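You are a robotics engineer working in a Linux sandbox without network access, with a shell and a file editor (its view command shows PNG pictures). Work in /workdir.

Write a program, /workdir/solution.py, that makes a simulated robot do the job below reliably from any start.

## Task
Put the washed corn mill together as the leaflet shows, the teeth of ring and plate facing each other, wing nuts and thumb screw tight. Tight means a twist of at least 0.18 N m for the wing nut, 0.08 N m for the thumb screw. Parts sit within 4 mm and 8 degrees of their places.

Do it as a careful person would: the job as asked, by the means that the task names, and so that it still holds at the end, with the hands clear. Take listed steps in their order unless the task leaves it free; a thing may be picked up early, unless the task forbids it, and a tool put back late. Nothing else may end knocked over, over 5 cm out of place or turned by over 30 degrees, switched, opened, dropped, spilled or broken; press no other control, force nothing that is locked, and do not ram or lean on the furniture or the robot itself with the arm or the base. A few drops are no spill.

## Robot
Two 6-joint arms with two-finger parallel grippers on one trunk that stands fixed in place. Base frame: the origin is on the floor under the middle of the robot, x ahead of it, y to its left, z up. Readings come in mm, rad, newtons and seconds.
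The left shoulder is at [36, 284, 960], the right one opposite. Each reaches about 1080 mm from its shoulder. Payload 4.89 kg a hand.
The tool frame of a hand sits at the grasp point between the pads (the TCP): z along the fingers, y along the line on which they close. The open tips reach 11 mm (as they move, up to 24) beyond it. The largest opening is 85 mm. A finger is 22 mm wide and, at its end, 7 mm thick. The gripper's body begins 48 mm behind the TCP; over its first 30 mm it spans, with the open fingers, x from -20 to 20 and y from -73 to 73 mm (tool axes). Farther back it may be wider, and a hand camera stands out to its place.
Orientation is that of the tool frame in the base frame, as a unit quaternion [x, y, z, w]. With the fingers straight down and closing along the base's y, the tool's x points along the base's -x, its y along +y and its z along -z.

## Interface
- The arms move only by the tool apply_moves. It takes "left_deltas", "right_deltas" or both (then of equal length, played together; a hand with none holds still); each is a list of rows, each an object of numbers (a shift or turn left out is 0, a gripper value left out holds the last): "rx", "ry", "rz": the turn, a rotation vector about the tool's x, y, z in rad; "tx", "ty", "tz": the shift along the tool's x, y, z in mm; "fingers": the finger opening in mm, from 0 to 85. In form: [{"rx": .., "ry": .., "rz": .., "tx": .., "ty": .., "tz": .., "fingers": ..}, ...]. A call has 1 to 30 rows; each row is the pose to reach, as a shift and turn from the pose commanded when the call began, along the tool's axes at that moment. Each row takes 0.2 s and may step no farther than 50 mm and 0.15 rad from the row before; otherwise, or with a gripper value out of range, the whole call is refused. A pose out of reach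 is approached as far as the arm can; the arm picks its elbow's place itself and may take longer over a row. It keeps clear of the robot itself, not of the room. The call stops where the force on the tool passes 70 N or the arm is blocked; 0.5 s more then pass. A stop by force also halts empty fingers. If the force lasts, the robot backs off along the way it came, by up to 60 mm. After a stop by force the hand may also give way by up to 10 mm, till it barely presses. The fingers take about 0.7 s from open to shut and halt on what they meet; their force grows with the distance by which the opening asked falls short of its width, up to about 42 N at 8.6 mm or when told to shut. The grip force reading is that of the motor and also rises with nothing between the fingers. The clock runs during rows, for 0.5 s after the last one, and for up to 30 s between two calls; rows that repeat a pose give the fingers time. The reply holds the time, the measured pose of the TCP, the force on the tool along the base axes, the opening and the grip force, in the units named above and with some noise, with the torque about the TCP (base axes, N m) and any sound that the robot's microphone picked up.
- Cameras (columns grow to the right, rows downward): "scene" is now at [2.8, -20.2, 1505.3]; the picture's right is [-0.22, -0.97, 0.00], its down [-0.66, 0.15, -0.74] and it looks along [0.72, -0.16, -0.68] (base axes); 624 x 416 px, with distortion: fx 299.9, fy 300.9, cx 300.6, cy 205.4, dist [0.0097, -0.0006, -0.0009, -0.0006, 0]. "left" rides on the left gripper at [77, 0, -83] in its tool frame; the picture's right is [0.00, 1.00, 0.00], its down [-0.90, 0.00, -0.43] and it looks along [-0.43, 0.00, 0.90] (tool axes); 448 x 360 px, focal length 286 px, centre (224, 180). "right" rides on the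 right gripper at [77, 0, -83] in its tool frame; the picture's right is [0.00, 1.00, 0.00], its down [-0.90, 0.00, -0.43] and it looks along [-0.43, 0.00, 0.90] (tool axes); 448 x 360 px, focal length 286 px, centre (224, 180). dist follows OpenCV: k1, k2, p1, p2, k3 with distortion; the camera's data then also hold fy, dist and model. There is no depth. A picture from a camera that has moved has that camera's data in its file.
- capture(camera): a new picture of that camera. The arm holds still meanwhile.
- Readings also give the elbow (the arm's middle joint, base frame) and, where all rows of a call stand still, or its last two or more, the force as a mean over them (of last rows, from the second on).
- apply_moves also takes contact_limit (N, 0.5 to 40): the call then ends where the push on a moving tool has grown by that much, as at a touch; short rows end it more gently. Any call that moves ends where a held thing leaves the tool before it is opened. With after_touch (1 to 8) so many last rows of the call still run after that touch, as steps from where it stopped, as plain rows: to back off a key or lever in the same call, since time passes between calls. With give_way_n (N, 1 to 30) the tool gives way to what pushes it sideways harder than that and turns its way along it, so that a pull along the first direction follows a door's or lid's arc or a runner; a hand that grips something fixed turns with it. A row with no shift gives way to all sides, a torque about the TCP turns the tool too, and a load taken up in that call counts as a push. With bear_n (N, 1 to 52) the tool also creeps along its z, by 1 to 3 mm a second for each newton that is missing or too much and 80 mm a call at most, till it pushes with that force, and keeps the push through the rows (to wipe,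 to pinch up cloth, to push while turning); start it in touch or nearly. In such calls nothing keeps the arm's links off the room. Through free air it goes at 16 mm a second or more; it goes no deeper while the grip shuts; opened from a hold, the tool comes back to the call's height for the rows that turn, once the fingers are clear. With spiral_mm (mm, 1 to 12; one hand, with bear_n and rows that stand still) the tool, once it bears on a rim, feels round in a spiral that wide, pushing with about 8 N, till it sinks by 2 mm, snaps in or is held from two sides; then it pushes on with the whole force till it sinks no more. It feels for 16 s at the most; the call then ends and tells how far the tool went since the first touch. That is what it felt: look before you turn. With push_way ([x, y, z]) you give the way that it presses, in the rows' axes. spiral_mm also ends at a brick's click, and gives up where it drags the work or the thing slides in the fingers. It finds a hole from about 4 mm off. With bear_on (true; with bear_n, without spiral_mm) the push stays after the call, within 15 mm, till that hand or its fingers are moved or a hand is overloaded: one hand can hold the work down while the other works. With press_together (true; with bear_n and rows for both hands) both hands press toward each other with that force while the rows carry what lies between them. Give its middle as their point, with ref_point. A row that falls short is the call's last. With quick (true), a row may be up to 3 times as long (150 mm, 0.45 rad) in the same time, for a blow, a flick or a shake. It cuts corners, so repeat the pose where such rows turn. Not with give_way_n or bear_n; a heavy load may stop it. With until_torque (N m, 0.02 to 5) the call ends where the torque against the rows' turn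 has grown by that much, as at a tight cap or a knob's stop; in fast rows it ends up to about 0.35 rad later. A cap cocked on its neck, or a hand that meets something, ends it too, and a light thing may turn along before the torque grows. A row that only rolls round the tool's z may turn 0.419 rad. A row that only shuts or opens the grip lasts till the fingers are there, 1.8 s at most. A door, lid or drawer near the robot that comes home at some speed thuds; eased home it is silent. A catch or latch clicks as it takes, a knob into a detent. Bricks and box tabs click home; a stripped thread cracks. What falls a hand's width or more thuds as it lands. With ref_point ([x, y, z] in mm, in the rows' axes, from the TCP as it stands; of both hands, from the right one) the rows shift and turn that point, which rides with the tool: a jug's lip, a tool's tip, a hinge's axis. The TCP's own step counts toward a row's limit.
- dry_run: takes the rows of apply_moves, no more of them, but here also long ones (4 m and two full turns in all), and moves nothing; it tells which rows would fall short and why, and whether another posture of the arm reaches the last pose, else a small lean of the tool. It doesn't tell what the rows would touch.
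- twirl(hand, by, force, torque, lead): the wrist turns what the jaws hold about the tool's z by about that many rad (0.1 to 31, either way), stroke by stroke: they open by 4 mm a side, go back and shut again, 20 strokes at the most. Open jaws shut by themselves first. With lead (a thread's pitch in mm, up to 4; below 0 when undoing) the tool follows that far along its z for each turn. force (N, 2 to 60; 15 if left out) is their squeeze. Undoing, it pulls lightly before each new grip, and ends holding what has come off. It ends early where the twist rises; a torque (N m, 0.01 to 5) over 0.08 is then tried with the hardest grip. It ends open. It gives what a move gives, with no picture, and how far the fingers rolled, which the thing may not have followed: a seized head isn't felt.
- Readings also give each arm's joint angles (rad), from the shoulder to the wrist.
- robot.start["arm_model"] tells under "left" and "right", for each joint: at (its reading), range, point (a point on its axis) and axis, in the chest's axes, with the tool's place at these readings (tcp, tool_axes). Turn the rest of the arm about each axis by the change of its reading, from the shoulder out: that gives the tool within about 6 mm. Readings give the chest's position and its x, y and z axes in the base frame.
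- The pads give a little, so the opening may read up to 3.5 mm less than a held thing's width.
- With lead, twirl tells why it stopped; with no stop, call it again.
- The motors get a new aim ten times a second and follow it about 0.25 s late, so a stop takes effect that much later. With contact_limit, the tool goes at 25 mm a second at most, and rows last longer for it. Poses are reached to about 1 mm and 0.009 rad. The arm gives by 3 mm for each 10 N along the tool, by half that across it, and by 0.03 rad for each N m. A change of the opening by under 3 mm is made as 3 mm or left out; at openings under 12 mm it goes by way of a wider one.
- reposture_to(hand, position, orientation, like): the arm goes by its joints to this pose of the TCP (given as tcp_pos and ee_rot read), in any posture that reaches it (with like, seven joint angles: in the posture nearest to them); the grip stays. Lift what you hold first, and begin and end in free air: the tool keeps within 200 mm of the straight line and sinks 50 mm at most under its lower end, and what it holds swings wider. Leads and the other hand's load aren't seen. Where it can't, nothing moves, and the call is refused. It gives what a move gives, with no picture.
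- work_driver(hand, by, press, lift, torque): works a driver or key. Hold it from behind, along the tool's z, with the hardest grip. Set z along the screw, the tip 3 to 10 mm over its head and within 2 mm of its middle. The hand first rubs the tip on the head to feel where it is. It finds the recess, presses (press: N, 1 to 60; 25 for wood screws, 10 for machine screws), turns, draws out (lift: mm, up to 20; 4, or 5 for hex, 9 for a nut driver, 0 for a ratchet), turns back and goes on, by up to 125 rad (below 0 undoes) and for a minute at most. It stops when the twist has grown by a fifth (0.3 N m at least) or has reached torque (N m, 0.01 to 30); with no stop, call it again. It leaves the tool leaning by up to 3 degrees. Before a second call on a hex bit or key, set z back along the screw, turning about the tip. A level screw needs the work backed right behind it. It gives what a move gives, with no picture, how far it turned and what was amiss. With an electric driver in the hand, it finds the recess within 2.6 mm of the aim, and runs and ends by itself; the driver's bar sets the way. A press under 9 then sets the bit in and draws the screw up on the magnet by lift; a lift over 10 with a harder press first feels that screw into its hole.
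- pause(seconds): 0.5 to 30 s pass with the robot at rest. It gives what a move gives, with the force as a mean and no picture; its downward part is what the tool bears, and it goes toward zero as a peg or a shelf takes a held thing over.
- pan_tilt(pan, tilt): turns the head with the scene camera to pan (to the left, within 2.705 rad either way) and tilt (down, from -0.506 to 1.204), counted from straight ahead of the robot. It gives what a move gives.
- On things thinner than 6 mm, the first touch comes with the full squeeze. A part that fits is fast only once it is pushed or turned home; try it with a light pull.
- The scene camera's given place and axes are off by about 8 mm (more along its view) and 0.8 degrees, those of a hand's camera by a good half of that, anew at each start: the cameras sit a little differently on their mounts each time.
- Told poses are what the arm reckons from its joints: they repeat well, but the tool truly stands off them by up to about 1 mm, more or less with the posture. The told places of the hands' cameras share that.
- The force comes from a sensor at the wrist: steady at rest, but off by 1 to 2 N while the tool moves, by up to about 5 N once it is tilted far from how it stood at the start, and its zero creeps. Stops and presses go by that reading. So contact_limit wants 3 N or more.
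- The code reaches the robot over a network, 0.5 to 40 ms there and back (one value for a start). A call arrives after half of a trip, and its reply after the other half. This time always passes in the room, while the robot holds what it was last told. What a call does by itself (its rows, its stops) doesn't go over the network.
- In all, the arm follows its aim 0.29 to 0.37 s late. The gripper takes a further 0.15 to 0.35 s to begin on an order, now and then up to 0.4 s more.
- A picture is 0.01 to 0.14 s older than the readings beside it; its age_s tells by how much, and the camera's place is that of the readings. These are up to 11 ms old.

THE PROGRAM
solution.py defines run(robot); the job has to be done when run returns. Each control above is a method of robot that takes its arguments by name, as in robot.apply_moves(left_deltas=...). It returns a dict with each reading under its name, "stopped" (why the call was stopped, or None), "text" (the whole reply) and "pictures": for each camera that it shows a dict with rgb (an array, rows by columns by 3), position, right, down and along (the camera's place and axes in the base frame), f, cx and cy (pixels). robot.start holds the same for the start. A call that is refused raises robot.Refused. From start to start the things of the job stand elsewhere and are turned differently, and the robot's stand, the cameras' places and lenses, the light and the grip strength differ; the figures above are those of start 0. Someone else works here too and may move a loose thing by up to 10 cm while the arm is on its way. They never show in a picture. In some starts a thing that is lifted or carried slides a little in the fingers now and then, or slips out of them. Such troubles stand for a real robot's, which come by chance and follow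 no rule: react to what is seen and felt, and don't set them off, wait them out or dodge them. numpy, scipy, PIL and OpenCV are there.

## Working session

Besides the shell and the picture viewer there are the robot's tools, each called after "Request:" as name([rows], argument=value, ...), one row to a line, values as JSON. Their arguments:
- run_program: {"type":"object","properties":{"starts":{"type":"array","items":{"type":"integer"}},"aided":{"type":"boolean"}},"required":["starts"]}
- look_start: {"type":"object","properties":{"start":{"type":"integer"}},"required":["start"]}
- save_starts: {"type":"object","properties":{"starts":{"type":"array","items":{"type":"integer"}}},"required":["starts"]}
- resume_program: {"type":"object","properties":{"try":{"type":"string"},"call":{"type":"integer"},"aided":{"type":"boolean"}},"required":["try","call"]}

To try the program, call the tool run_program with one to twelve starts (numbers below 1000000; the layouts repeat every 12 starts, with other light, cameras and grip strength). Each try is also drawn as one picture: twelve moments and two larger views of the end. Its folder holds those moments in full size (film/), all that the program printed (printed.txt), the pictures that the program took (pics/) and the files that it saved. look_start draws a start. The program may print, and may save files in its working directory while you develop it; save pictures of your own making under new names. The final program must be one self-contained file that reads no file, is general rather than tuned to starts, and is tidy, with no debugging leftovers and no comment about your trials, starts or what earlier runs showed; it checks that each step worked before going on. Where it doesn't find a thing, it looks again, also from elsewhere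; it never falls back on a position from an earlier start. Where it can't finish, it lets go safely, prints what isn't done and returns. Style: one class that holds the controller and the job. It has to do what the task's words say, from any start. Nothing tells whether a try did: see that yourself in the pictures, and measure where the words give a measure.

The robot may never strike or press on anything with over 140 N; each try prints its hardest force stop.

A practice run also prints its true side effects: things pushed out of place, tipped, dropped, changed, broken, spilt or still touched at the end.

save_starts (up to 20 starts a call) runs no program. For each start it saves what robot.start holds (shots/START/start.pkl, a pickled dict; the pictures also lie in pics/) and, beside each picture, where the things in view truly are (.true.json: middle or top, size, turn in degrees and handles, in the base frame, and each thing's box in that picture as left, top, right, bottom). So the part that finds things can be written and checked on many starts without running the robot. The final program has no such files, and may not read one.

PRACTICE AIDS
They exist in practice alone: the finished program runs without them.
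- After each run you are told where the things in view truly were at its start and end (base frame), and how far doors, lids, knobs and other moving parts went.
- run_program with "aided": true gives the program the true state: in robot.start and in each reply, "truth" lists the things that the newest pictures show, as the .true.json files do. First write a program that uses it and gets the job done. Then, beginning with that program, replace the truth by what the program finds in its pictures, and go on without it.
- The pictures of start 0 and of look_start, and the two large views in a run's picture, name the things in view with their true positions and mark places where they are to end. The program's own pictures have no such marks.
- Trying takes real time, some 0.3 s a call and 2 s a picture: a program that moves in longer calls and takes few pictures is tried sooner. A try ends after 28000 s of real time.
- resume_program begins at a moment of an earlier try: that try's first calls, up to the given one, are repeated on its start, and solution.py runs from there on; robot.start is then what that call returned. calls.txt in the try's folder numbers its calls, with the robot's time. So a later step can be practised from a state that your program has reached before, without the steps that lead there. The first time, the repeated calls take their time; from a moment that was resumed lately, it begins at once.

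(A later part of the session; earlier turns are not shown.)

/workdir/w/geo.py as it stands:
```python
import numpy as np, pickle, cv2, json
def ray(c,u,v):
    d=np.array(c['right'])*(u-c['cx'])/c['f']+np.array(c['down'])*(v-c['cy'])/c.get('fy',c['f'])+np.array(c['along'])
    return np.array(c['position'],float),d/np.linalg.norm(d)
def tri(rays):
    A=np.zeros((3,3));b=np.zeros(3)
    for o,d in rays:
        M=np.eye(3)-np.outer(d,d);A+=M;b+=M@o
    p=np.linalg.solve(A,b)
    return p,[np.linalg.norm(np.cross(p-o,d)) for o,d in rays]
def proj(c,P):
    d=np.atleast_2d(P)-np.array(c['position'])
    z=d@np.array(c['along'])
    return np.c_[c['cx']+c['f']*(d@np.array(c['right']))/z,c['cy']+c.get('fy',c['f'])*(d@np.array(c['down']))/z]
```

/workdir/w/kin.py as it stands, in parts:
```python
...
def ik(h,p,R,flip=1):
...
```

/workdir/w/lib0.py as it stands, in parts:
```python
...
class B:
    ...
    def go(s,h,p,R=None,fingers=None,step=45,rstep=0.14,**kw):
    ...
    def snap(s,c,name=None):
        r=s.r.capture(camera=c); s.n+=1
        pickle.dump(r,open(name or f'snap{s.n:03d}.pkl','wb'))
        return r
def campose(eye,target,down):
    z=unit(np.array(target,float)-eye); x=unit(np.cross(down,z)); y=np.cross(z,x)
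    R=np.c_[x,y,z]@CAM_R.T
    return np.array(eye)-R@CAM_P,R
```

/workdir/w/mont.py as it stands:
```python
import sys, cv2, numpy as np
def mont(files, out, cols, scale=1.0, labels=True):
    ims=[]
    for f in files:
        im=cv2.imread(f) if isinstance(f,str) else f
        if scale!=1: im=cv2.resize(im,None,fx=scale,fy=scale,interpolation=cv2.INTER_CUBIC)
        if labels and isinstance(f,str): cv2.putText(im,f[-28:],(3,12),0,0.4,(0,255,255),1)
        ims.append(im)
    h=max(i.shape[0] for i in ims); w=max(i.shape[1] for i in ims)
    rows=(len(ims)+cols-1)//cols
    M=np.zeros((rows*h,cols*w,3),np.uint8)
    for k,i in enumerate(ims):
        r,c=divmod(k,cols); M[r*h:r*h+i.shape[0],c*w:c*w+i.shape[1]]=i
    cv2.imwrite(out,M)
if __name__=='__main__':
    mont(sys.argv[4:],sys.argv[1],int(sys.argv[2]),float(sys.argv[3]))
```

```bash
cd /workdir; cat > w/view.py <<'E'
import cv2, numpy as np
def grid(im,s=2,x0=0,y0=0,x1=None,y1=None,step=50,gamma=1.0):
    if isinstance(im,str): im=cv2.imread(im)
    x1=x1 or im.shape[1]; y1=y1 or im.shape[0]
    im=(255*(im[y0:y1,x0:x1]/255.)**gamma).astype(np.uint8)
    im=cv2.resize(im,None,fx=s,fy=s,interpolation=cv2.INTER_CUBIC)
    for x in range(-(-x0//step)*step,x1,step):
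        for y in range(-(-y0//step)*step,y1,step):
            cv2.drawMarker(im,(int((x-x0)*s),int((y-y0)*s)),(0,255,0),0,5)
        cv2.putText(im,str(x),(int((x-x0)*s),10),0,0.35,(0,255,255))
    for y in range(-(-y0//step)*step,y1,step): cv2.putText(im,str(y),(0,int((y-y0)*s)),0,0.35,(0,255,255))
    return im
E
python3 - <<'E'
import sys; sys.path.insert(0,'w')
from geo import *; from view import *; from mont import mont
C={n:json.load(open(f'runs/005_start8/pics/{n}.json')) for n in('002_right','005_right','012_left','016_left','014_left','009_right')}
a,b,c=C['002_right'],C['005_right'],C['012_left']
for p,q,r in [((33,168),(91,206),(133,135)),((37,189),(93,234),(135,153)),((163,198),(338,219),(163,144)),((165,223),(336,250),(166,170))]:
    print(tri([ray(a,*p),ray(b,*q),ray(c,*r)]))
mont([grid(f'runs/005_start8/pics/{n}.png',1.5,gamma=0.45) for n in('002_right','005_right','012_left','016_left')],'w/a.png',2)
E
```

```text
(array([ 693.35709654, -810.01027071, 1397.80325988]), [np.float64(6.2634347655185785), np.float64(1.9024864168939917), np.float64(4.839243473404894)])
(array([ 700.00139912, -826.25032767, 1454.04318708]), [np.float64(1.4718964732461997), np.float64(4.532946644176046), np.float64(3.0830150011871322)])
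(array([ 690.28627486, -499.23688807, 1385.65848235]), [np.float64(10.501343465783675), np.float64(5.355736967393995), np.float64(12.21992361386638)])
(array([ 693.15220422, -496.66831365, 1437.81451517]), [np.float64(1.9631010905295891), np.float64(0.634651218358623), np.float64(1.3306879546802648)])
```

View /workdir/w/a.png

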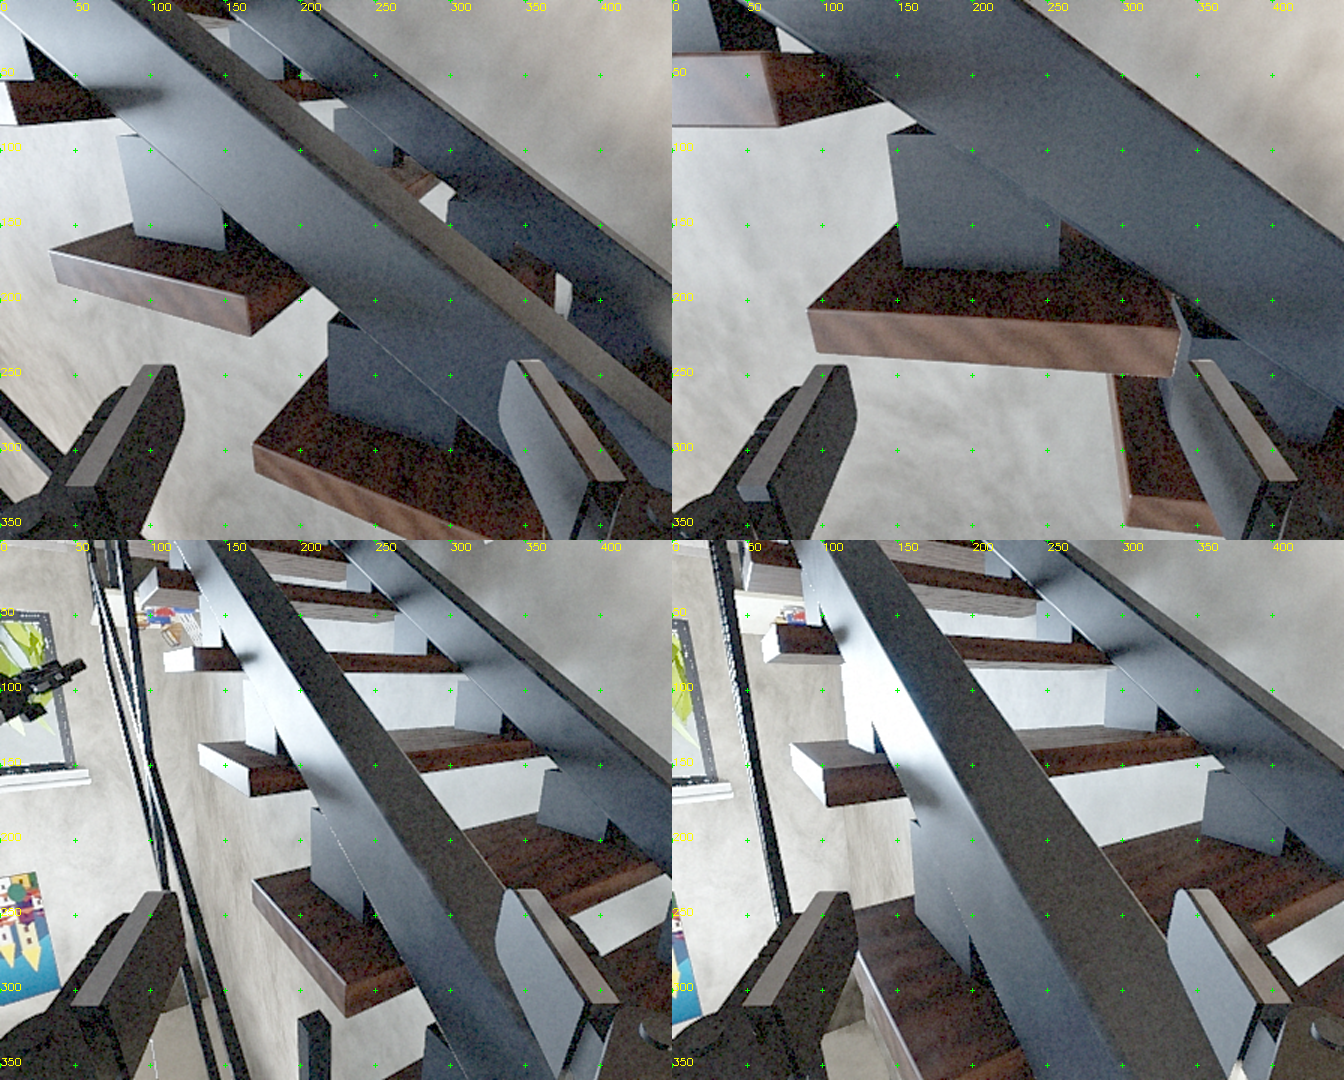

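```bash
cd /workdir; python3 - <<'E'
import sys; sys.path.insert(0,'w')
from geo import *
from scipy.optimize import least_squares
C={n:json.load(open(f'runs/005_start8/pics/{n}.json')) for n in('002_right','005_right','012_left','016_left')}
a,b,c,d=C.values()
def fit(obs):
    def f(x):
        P=np.array([x[0],-400,x[1]]);D=np.array([0,np.cos(x[2]),np.sin(x[2])])
        out=[]
        for cam,u,v in obs:
            o,r=ray(cam,u/1.5,v/1.5);n=np.cross(D,P-o);n/=np.linalg.norm(n);out.append(286*n@r)
        return out
    s=least_squares(f,[800,1300,0.6]);print(s.x,np.tan(s.x[2]),s.fun.round(1))
fit([(a,115,0),(a,672,462),(b,1025-672,0),(b,672,243),(c,205,0),(c,490,985-540),(d,815-672,0),(d,1130-672,540)])
fit([(a,160,0),(a,672,402),(c,245,0),(c,505,890-540),(d,875-672,0),(d,1165-672,935-540)])
fit([(a,0,17),(a,500,450),(b,740-672,0),(b,1330-672,405),(c,183,0),(c,470,540),(d,1035-672,540)])
fit([(a,300,0),(a,672,272),(c,345,0),(c,672,830-540),(d,1020-672,0),(d,672,770-540)])
E
```

```text
[7.79800657e+02 1.31690730e+03 5.74049546e-01] 0.6466967148820804 [-1.4 -2.5  1.8  0.3 -0.4 -1.8 -2.8  3.3]
[8.81952648e+02 1.32312764e+03 5.69791189e-01] 0.6406739919422745 [-1.7  1.6  1.6 -1.9  1.2  0.2]
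[7.87425433e+02 1.47046774e+03 5.82462782e-01] 0.6586940656939941 [-2.5  0.9  0.4 -0.4  3.5  0.6 -0.9]
[1.18994331e+03 1.26028983e+03 5.50744720e-01] 0.6141303398316709 [-0.9 -1.9 -2.  -6.8  1.5  7.4]
```

```bash
cd /workdir; cat > w/t1.py <<'E'
U=[0,0,1]
V0=[('right',[650,-300,1000],[1200,-340,880],U),('right',[1035,-300,960],[1225,-330,935],U),('right',[1040,-400,955],[1200,-440,935],U),('right',[1030,-440,925],[1170,-460,850],U),('right',[1020,-420,925],[1150,-420,780],U),
('right',[900,-300,1050],[900,-120,930],[1,0,0]),('right',[800,-220,1020],[900,-120,930],[1,0,1]),('right',[750,-100,980],[900,-70,930],[1,0,1]),('right',[820,-400,1000],[925,-350,870],[1,0,1]),('right',[860,-480,930],[925,-350,850],[1,0,1]),('right',[925,-350,1030],[925,-350,850],[1,0,0]),('right',[780,-350,900],[925,-350,850],[1,0,1]),
('right',[500,-450,1100],[700,-450,740],[1,0,0]),
('left',[900,0,1100],[900,0,900],[1,0,0]),('left',[900,120,1040],[900,0,920],[1,0,0]),('left',[880,150,970],[900,0,920],[1,0,0]),('left',[800,100,1000],[900,0,920],[1,0,1]),('left',[720,20,940],[900,0,910],[1,0,1]),
]
def run(robot):
    b=B(robot)
    b.go('left',[500,400,1150])
    for h,e,t,d in V0:
        p,R=campose(e,t,d)
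        b.go(h,p,R); b.snap(h)
E
cat w/lib0.py w/kin.py w/t1.py > solution.py; python3 -c "
from solution import *
np.set_printoptions(precision=2,suppress=True)
for h,e,t,d in V0:
    p,R=campose(e,t,d); q=ik(h,p,R);print(e,q,p.round(),(p+R@[0,50,11]).round(),(p+R@[0,-50,11]).round())
"
```

```text
[650, -300, 1000] [-0.02  0.4   1.94  3.25  1.62  0.03] [ 762. -308. 1010.] [ 775. -259. 1003.] [ 768. -359. 1003.]
[1035, -300, 960] None [1145. -317.  980.] [1162. -269.  974.] [1146. -368.  974.]
[1040, -400, 955] None [1148. -427.  976.] [1169. -381.  970.] [1145. -478.  970.]
[1030, -440, 925] None [1140. -456.  904.] [1154. -407.  895.] [1140. -506.  895.]
[1020, -420, 925] None [1117. -420.  867.] [1120. -370.  857.] [1120. -470.  857.]
[900, -300, 1050] None [ 934. -210.  990.] [ 929. -174. 1026.] [ 929. -230.  943.]
[800, -220, 1020] [-0.    0.77  1.09  2.16  0.99 -0.29] [ 888. -156.  987.] [ 869. -110.  999.] [ 911. -190.  957.]
[750, -100, 980] [0.23 0.72 1.41 2.95 1.53 0.16] [862. -83. 978.] [862. -32. 978.] [ 877. -130.  963.]
[820, -400, 1000] [-0.18  0.82  1.    1.99  1.29 -0.34] [ 911. -368.  941.] [ 903. -317.  941.] [ 924. -413.  920.]
[860, -480, 930] [-0.32  1.08  0.65  1.49  0.84 -0.98] [ 927. -394.  901.] [ 900. -355.  921.] [ 955. -417.  865.]
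[925, -350, 1030] None [ 959. -350.  922.] [ 954. -300.  912.] [ 954. -400.  912.]
[780, -350, 900] [-0.1   0.77  1.56  3.12  1.5  -0.07] [ 893. -350.  897.] [ 901. -300.  889.] [ 901. -400.  889.]
[500, -450, 1100] [-0.33  0.04  1.86  1.96  1.55 -0.33] [ 582. -450. 1022.] [ 583. -400. 1011.] [ 583. -500. 1011.]
[900, 0, 1100] None [934.   0. 992.] [929.  50. 982.] [929. -50. 982.]
[900, 120, 1040] None [934.  44. 964.] [929.  72. 921.] [929.   1. 992.]
[880, 150, 970] None [927.  52. 937.] [924.  58. 887.] [924.  27. 982.]
[800, 100, 1000] [ 0.14  0.87  1.01  2.31  1.01 -0.11] [889.  35. 972.] [914.  68. 942.] [870. -10. 986.]
[720, 20, 940] [0.38 0.81 1.42 3.19 1.75 0.24] [832.  11. 956.] [845.  59. 945.] [836. -40. 954.]
```

```bash
cd /workdir; cat > w/t1.py <<'E'
U=[0,0,1]
V0=[('right',[650,-300,1020],[1200,-340,880],U),('right',[1000,-300,990],[1225,-330,955],U),('right',[1005,-380,980],[1200,-440,955],U),('right',[1000,-420,960],[1170,-460,860],U),
('right',[800,-260,1060],[900,-120,900],[1,0,1]),('right',[720,-120,1000],[900,-70,900],[1,0,1]),('right',[820,-400,1020],[925,-350,870],[1,0,1]),('right',[830,-490,950],[925,-350,850],[1,0,1]),('right',[750,-350,910],[925,-350,850],[1,0,1]),
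('right',[500,-450,1100],[700,-450,740],[1,0,0]),
('left',[780,50,1130],[900,0,900],[1,0,0]),('left',[820,170,1060],[900,0,900],[1,0,0]),('left',[780,120,1020],[900,0,900],[1,0,1]),('left',[680,20,940],[900,0,900],[1,0,1]),
]
def run(robot):
    b=B(robot)
    b.go('left',[500,400,1150])
    for h,e,t,d in V0:
        p,R=campose(e,t,d)
        b.go(h,p,R); b.snap(h)
E
cat w/lib0.py w/kin.py w/t1.py > solution.py; python3 -c "
from solution import *
np.set_printoptions(precision=2,suppress=True)
for h,e,t,d in V0:
    p,R=campose(e,t,d); q=ik(h,p,R);print(e,q,p.round(),(p+R@[0,50,11]).round(),(p+R@[0,-50,11]).round())
"
```

```text
[650, -300, 1020] [-0.02  0.36  1.91  3.15  1.61  0.04] [ 763. -308. 1026.] [ 775. -259. 1019.] [ 768. -359. 1019.]
[1000, -300, 990] [-0.    1.26  0.38  2.61  1.68  0.07] [1111. -315. 1007.] [1127. -266. 1001.] [1113. -366. 1001.]
[1005, -380, 980] [-0.08  1.26  0.43  2.68  1.76  0.12] [1111. -413. 1000.] [1135. -368.  995.] [1106. -463.  995.]
[1000, -420, 960] None [1108. -445.  936.] [1125. -398.  927.] [1102. -495.  927.]
[800, -260, 1060] [-0.03  0.81  0.85  1.7   1.06 -0.46] [ 873. -192. 1007.] [ 852. -147. 1018.] [ 895. -226.  976.]
[720, -120, 1000] [0.2  0.63 1.44 2.71 1.44 0.12] [829. -97. 978.] [826. -46. 978.] [ 843. -143.  961.]
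[820, -400, 1020] [-0.17  0.83  0.92  1.86  1.33 -0.33] [ 907. -370.  954.] [ 899. -319.  953.] [ 918. -416.  934.]
[830, -490, 950] [-0.34  0.93  0.91  1.71  0.87 -0.87] [ 906. -413.  919.] [ 883. -371.  935.] [ 933. -441.  885.]
[750, -350, 910] [-0.1   0.7   1.66  3.16  1.5  -0.07] [ 863. -350.  907.] [ 871. -300.  899.] [ 871. -400.  899.]
[500, -450, 1100] [-0.33  0.04  1.86  1.96  1.55 -0.33] [ 582. -450. 1022.] [ 583. -400. 1011.] [ 583. -500. 1011.]
[780, 50, 1130] [0.24 1.12 0.11 1.3  1.37 0.26] [ 859.   33. 1051.] [ 860.   79. 1030.] [ 860.  -18. 1051.]
[820, 170, 1060] [ 0.01  1.03  0.54  1.41  0.76 -0.11] [887. 104. 997.] [886. 130. 954.] [ 886.   61. 1026.]
[780, 120, 1020] [ 0.13  0.81  1.04  2.18  1.06 -0.15] [866.  58. 982.] [889.  93. 952.] [848.  11. 993.]
[680, 20, 940] [0.41 0.75 1.54 3.21 1.8  0.26] [792.  12. 954.] [805.  61. 944.] [797. -38. 951.]
```

Request:
run_program(starts=[0])

```text
start 0: the program ran to its end; ended at 30 s after 29 calls; force stops 0; side effects: none; picture: runs/006_start0/film.png
truly, at the start (base frame, mm): feed auger middle [774.0, 169.0, 756.0], turned 88.0 degrees; grinding ring middle [673.0, -9.0, 777.0], turned -90.0 degrees; grinding plate middle [889.0, 70.0, 754.0], turned 106.0 degrees; brass collar middle [649.0, -161.0, 759.0], turned -79.0 degrees; yoke middle [863.0, 186.0, 758.0], turned 142.0 degrees; nylon spacer middle [1014.0, -107.0, 753.0], turned 3.0 degrees; crank middle [925.0, -359.0, 830.0], turned -90.0 degrees; hopper middle [777.0, -514.0, 778.0], turned -175.0 degrees; wooden hopper lid middle [864.0, -239.0, 757.0], turned 17.0 degrees; small enamel cup middle [769.0, -7.0, 757.0], turned -33.0 degrees; wing nut middle [716.0, -281.0, 747.0], turned -5.0 degrees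; wing nut middle [872.0, -399.0, 747.0], turned 33.0 degrees; thumb screw middle [937.0, -430.0, 746.0], turned 126.0 degrees; new brass impeller middle [700.0, 430.0, 752.0], turned -90.0 degrees
truly, at the end (base frame, mm): feed auger middle [774.0, 169.0, 756.0], turned 88.0 degrees; grinding ring middle [673.0, -9.0, 777.0], turned -90.0 degrees; grinding plate middle [889.0, 70.0, 754.0], turned 106.0 degrees; brass collar middle [649.0, -161.0, 759.0], turned -79.0 degrees; crank middle [925.0, -359.0, 830.0], turned -90.0 degrees; hopper middle [777.0, -514.0, 778.0], turned -175.0 degrees; wooden hopper lid middle [864.0, -239.0, 757.0], turned 17.0 degrees; small enamel cup middle [769.0, -7.0, 757.0], turned -33.0 degrees; wing nut middle [716.0, -281.0, 747.0], turned -5.0 degrees; wing nut middle [872.0, -399.0, 747.0], turned 33.0 degrees; thumb screw middle [937.0, -430.0, 746.0], turned 126.0 degrees
STOP 17.880351869580263 None : [476.8, -466.0, 1026.0]
right hand out of reach, approached as far as the arm can: row 3 (row 3: joint 3 at its end (1 is at the shoulder); short by 18.0 mm and 0.105 rad)
right joints allow a turn about the tool's z of: [2.967, -3.142]
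chest position: [-0.1, 0.2, 960.0]
chest axes: [[1.0, -0.0001, 0.0], [0.0001, 1.0, 0.0], [0.0, 0.0, 1.0]]
head pan, tilt: [-0.223, 0.744]
STOP 22.29348359551411 stopped in row 7 (right hand): the arm was blocked (forearm on something outside); the commanded pose is now the measured one : [365.1, -460.0, 1253.0]
right joints allow a turn about the tool's z of: [3.316, -2.618]
the right forearm leant on something, up to 58 N
chest position: [-0.1, 0.2, 960.0]
chest axes: [[1.0, 0.0, 0.0], [0.0, 1.0, 0.0], [0.0, 0.0, 1.0]]
head pan, tilt: [-0.223, 0.744]
hardest press of base, trunk or arm so far: 32 N
stops so far: 1
stopped in row 7 (right hand): the arm was blocked (forearm on s
STOP 29.39777115600152 stopped in row 4 (right hand): the arm was blocked; the commanded pose is now the measured one : [371.0, -497.0, 1240.0]
right joints allow a turn about the tool's z of: [3.665, -2.443]
the right forearm leant on something, up to 46 N
chest position: [-0.1, 0.2, 960.0]
chest axes: [[1.0, -0.0002, 0.0], [0.0002, 1.0, -0.0001], [0.0, 0.0001, 1.0]]
head pan, tilt: [-0.223, 0.744]
hardest press of base, trunk or arm so far: 32 N
stops so far: 2
stopped in row 4 (right hand): the arm was blocked
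```

```bash
cd /workdir; python3 - <<'E'
import cv2,sys,glob
sys.path.insert(0,'w')
from mont import mont
F=[f for f in sorted(glob.glob('runs/006_start0/pics/*.png')) if '000_' not in f]
print(F)
ims=[cv2.rotate(cv2.imread(f),cv2.ROTATE_180) for f in F]
mont(ims[:4],'w/a.png',2,1.7)
mont(ims[4:9]+ims[10:],'w/b.png',3,1.4)
E
```

```text
['runs/006_start0/pics/003_right.png', 'runs/006_start0/pics/006_right.png', 'runs/006_start0/pics/008_right.png', 'runs/006_start0/pics/010_right.png', 'runs/006_start0/pics/013_right.png', 'runs/006_start0/pics/015_right.png', 'runs/006_start0/pics/017_right.png', 'runs/006_start0/pics/020_right.png', 'runs/006_start0/pics/022_right.png', 'runs/006_start0/pics/024_right.png', 'runs/006_start0/pics/027_left.png', 'runs/006_start0/pics/029_left.png', 'runs/006_start0/pics/031_left.png', 'runs/006_start0/pics/034_left.png']
```

View /workdir/w/a.png

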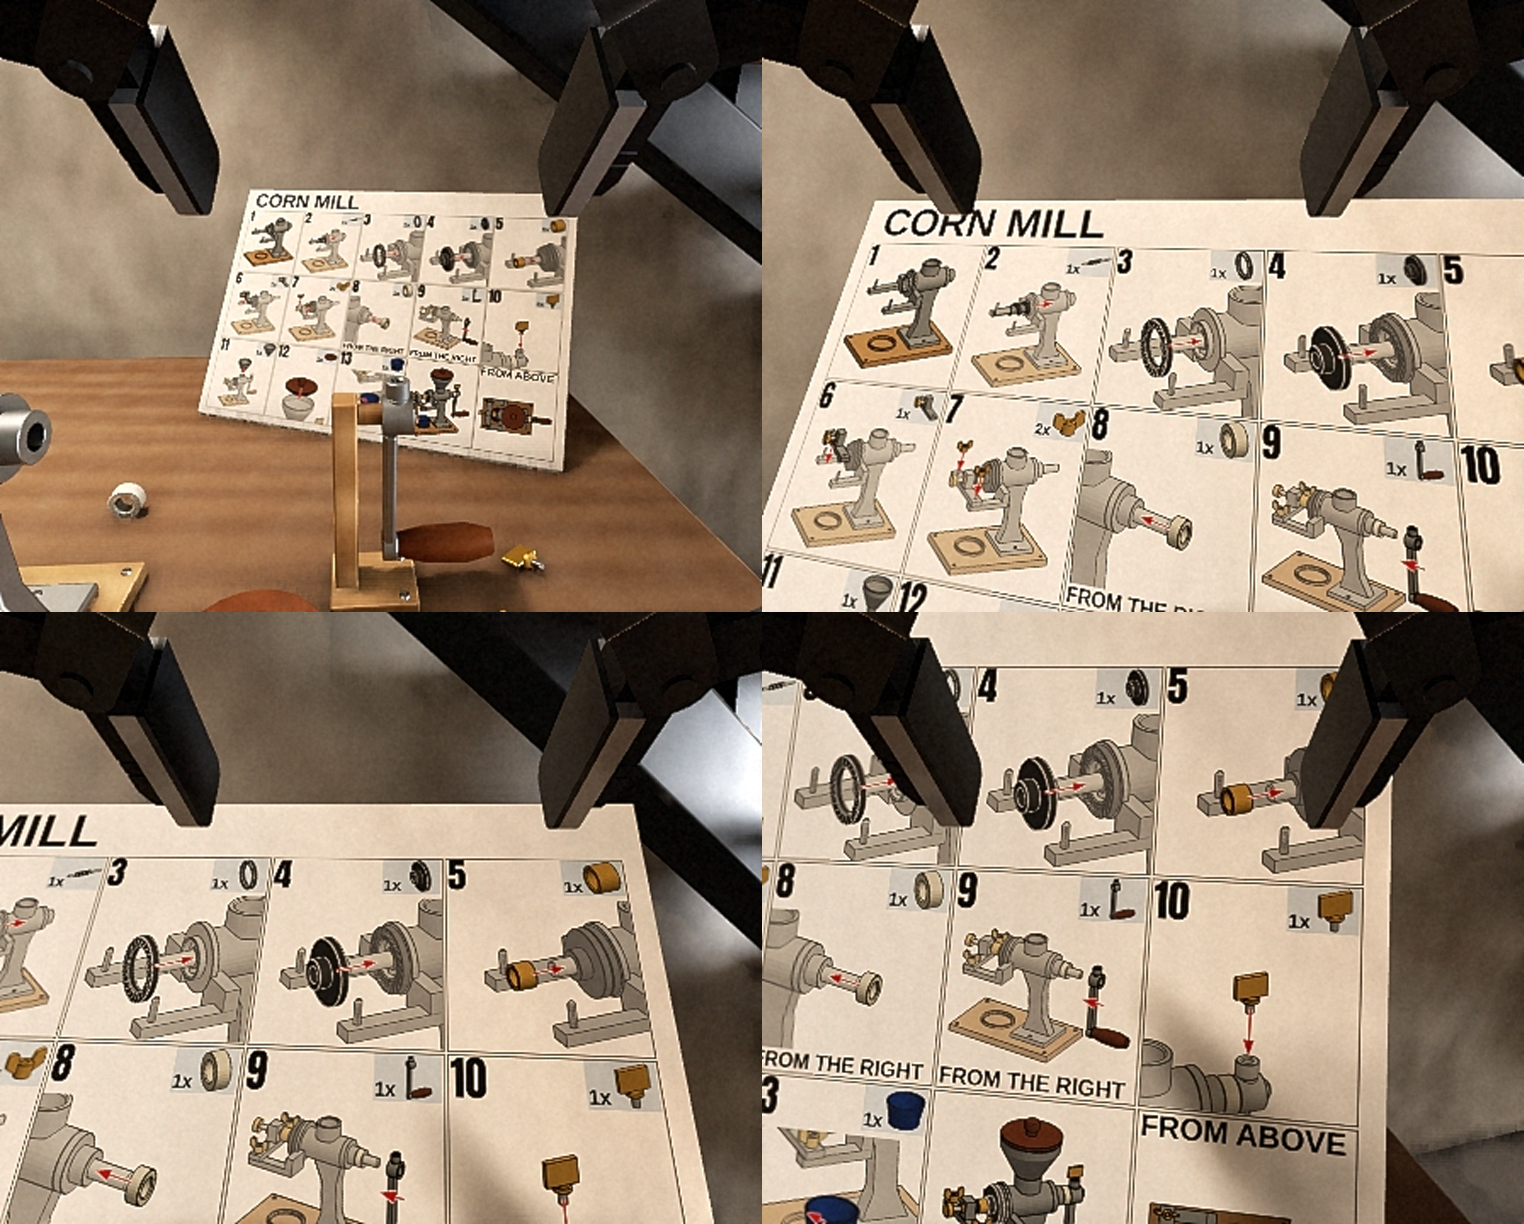

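View /workdir/w/b.png

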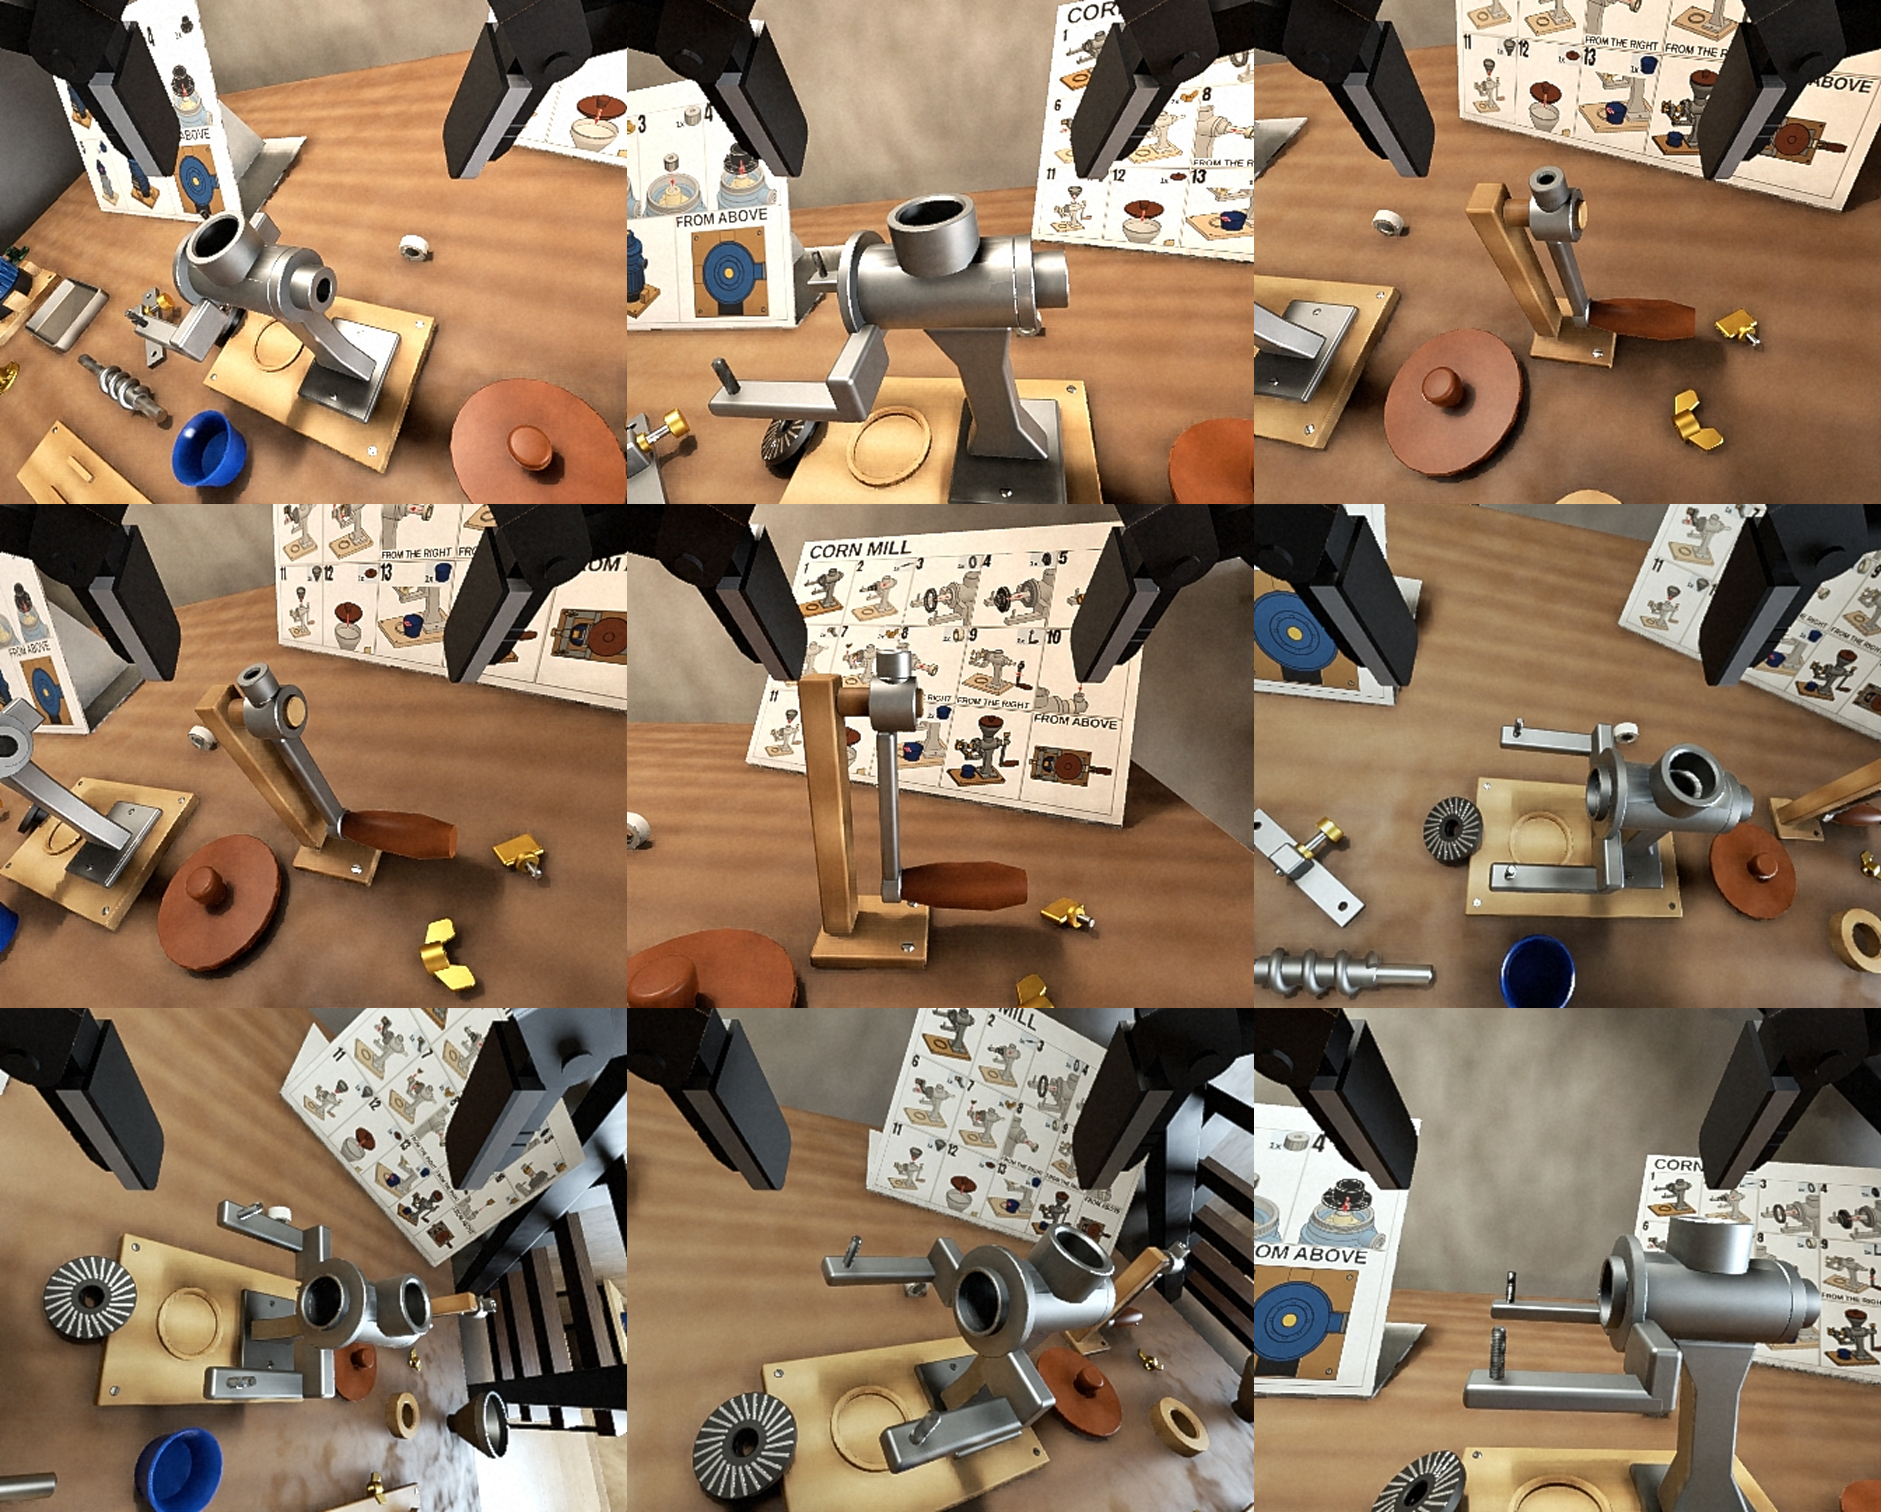

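```bash
cd /workdir
python3 - <<'E'
import sys; sys.path.insert(0,'w')
from geo import *; from view import *; from mont import mont
D='runs/006_start0/pics/'
mont([grid(D+'027_left.png',3,70,50,310,230,20),grid(D+'029_left.png',3,130,60,370,240,20),grid(D+'031_left.png',3,80,20,320,220,20),grid(D+'034_left.png',3,70,30,310,230,20)],'w/a.png',2)
E
```

```text
(no output)
```

View /workdir/w/a.png

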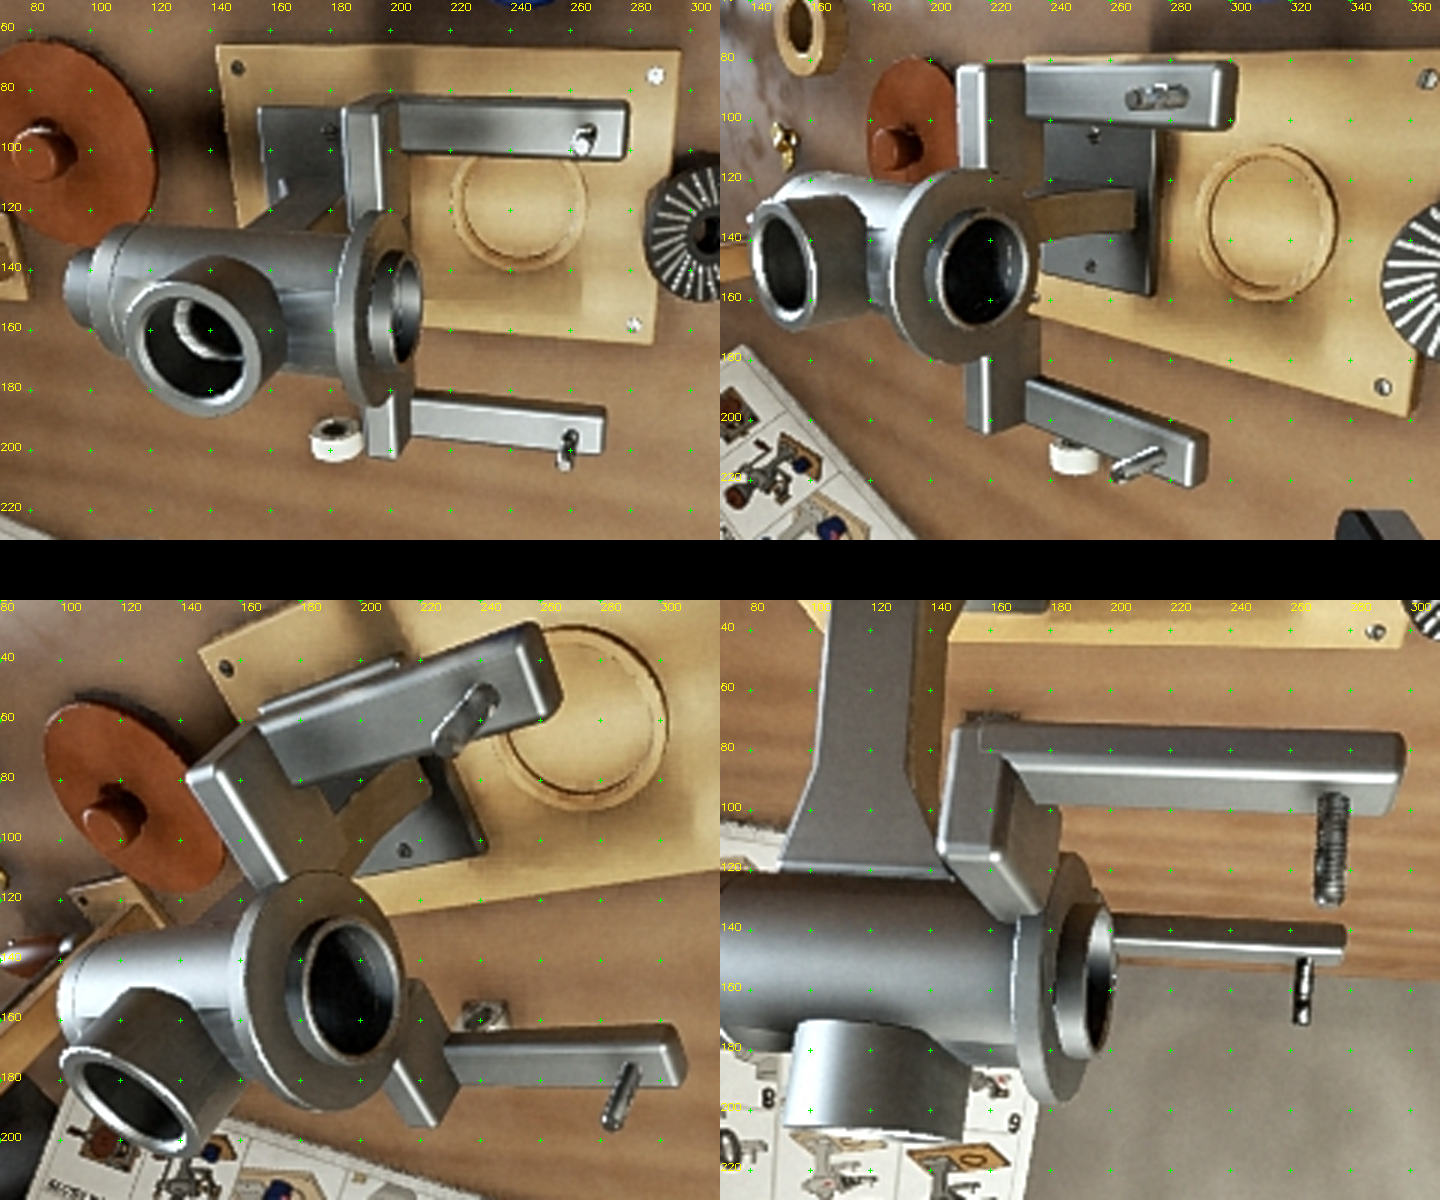

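```bash
cd /workdir; cat > w/ba0.py <<'E'
import sys; sys.path.insert(0,'w')
from geo import *
from scipy.optimize import least_squares
from scipy.spatial.transform import Rotation as Rot
np.set_printoptions(precision=1,suppress=True)
D='runs/006_start0/pics/'
C=[json.load(open(D+n+'_left.json')) for n in('027','029','031','034')]
O=[(70,50,0,0),(130,60,720,0),(80,20,0,600),(70,30,720,600)]
P={'stud_near_top':[(583,146),(1135,98),(447,741),(1329,897)],'stud_far_top':[(566,463),(1118,474),(612,1123),(1302,1023)],
'stud_near_base':[(587,135),(1181,96),(486,697),(1334,798)],'stud_far_base':[(571,436),(1160,453),(631,1069),(1304,960)],
'mouth':[(400,306),(989,268),(354,990),(1101,982)],'throat':[(194,348),(785,266),(131,1101),None],
'screw_nr':[(238,67),None,(226,667),None],'screw_nl':[(656,75),(1428,77),None,None],'screw_fl':[(634,324),(1383,387),None,(1376,631)],
'cupring':[(518,204),(1268,220),(580,717),None],'board_nr':[(217,47),None,(199,650),None],'board_fl':[(653,344),(1410,416),None,(1402,647)],'foot_s_far':[None,(1091,266),(405,850),None],
'cross_far':[(383,457),(985,432),(425,1127),None],'cross_near':[(364,113),(972,67),(204,772),(968,853)]}
def cams(x):
    out=[]
    for c in C:
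        R=np.c_[c['right'],c['down'],c['along']]; R2=R@Rot.from_rotvec(x[3:6]).as_matrix()
        out.append(dict(c,position=np.array(c['position'])+R@x[:3],right=R2[:,0],down=R2[:,1],along=R2[:,2]))
    return out
def res(x,pr=False):
    cs=cams(x); r=[]
    for k,v in P.items():
        uv=[(c,o[0]+(p[0]-o[2])/3,o[1]+(p[1]-o[3])/3) for c,o,p in zip(cs,O,v) if p]
        X,e=tri([ray(*a) for a in uv])
        if pr: print(k,X,np.array(e))
        for c,u,w in uv: r+=list((proj(c,X)[0]-[u,w])/0.5)
    return np.r_[r,x[:3]/3,x[3:]/0.005]
s=least_squares(res,np.zeros(6));print(s.x[:3],s.x[3:]*57.3);res(s.x,True)
E
python3 w/ba0.py
```

```text
[-2.9 -0.8  1.4] [ 0.1 -0.5  0.2]
stud_near_top [826.9  25.9 884.5] [0.4 0.1 0.3 0.4]
stud_far_top [930.6  25.9 884.8] [0.3 0.4 0.2 0.1]
stud_near_base [827.2  25.7 865.3] [0.3 0.3 0.1 0.2]
stud_far_base [930.7  25.4 865.3] [0.4 0.2 0.2 0.2]
mouth [877.7 -25.9 889.1] [2.  0.8 0.8 1.1]
throat [878.3 -77.3 929.3] [0.3 0.6 0.3]
screw_nr [ 822.8 -141.6  751. ] [0.2 0.2]
screw_nl [823.3  43.3 752.5] [0. 0.]
screw_fl [933.3  42.8 752.1] [0.5 0.4 0.2]
cupring [878.9 -12.8 748.3] [1.1 1.  0.8]
board_nr [ 814.4 -151.7  748.9] [0.1 0.1]
board_fl [943.1  52.8 750.3] [0.4 0.7 0.5]
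foot_s_far [907.8 -95.8 760.5] [0.4 0.4]
cross_far [939.5 -39.6 879.7] [0.4 0.8 0.9]
cross_near [819.4 -38.5 882.1] [0.7 0.5 0.2 0.4]
```

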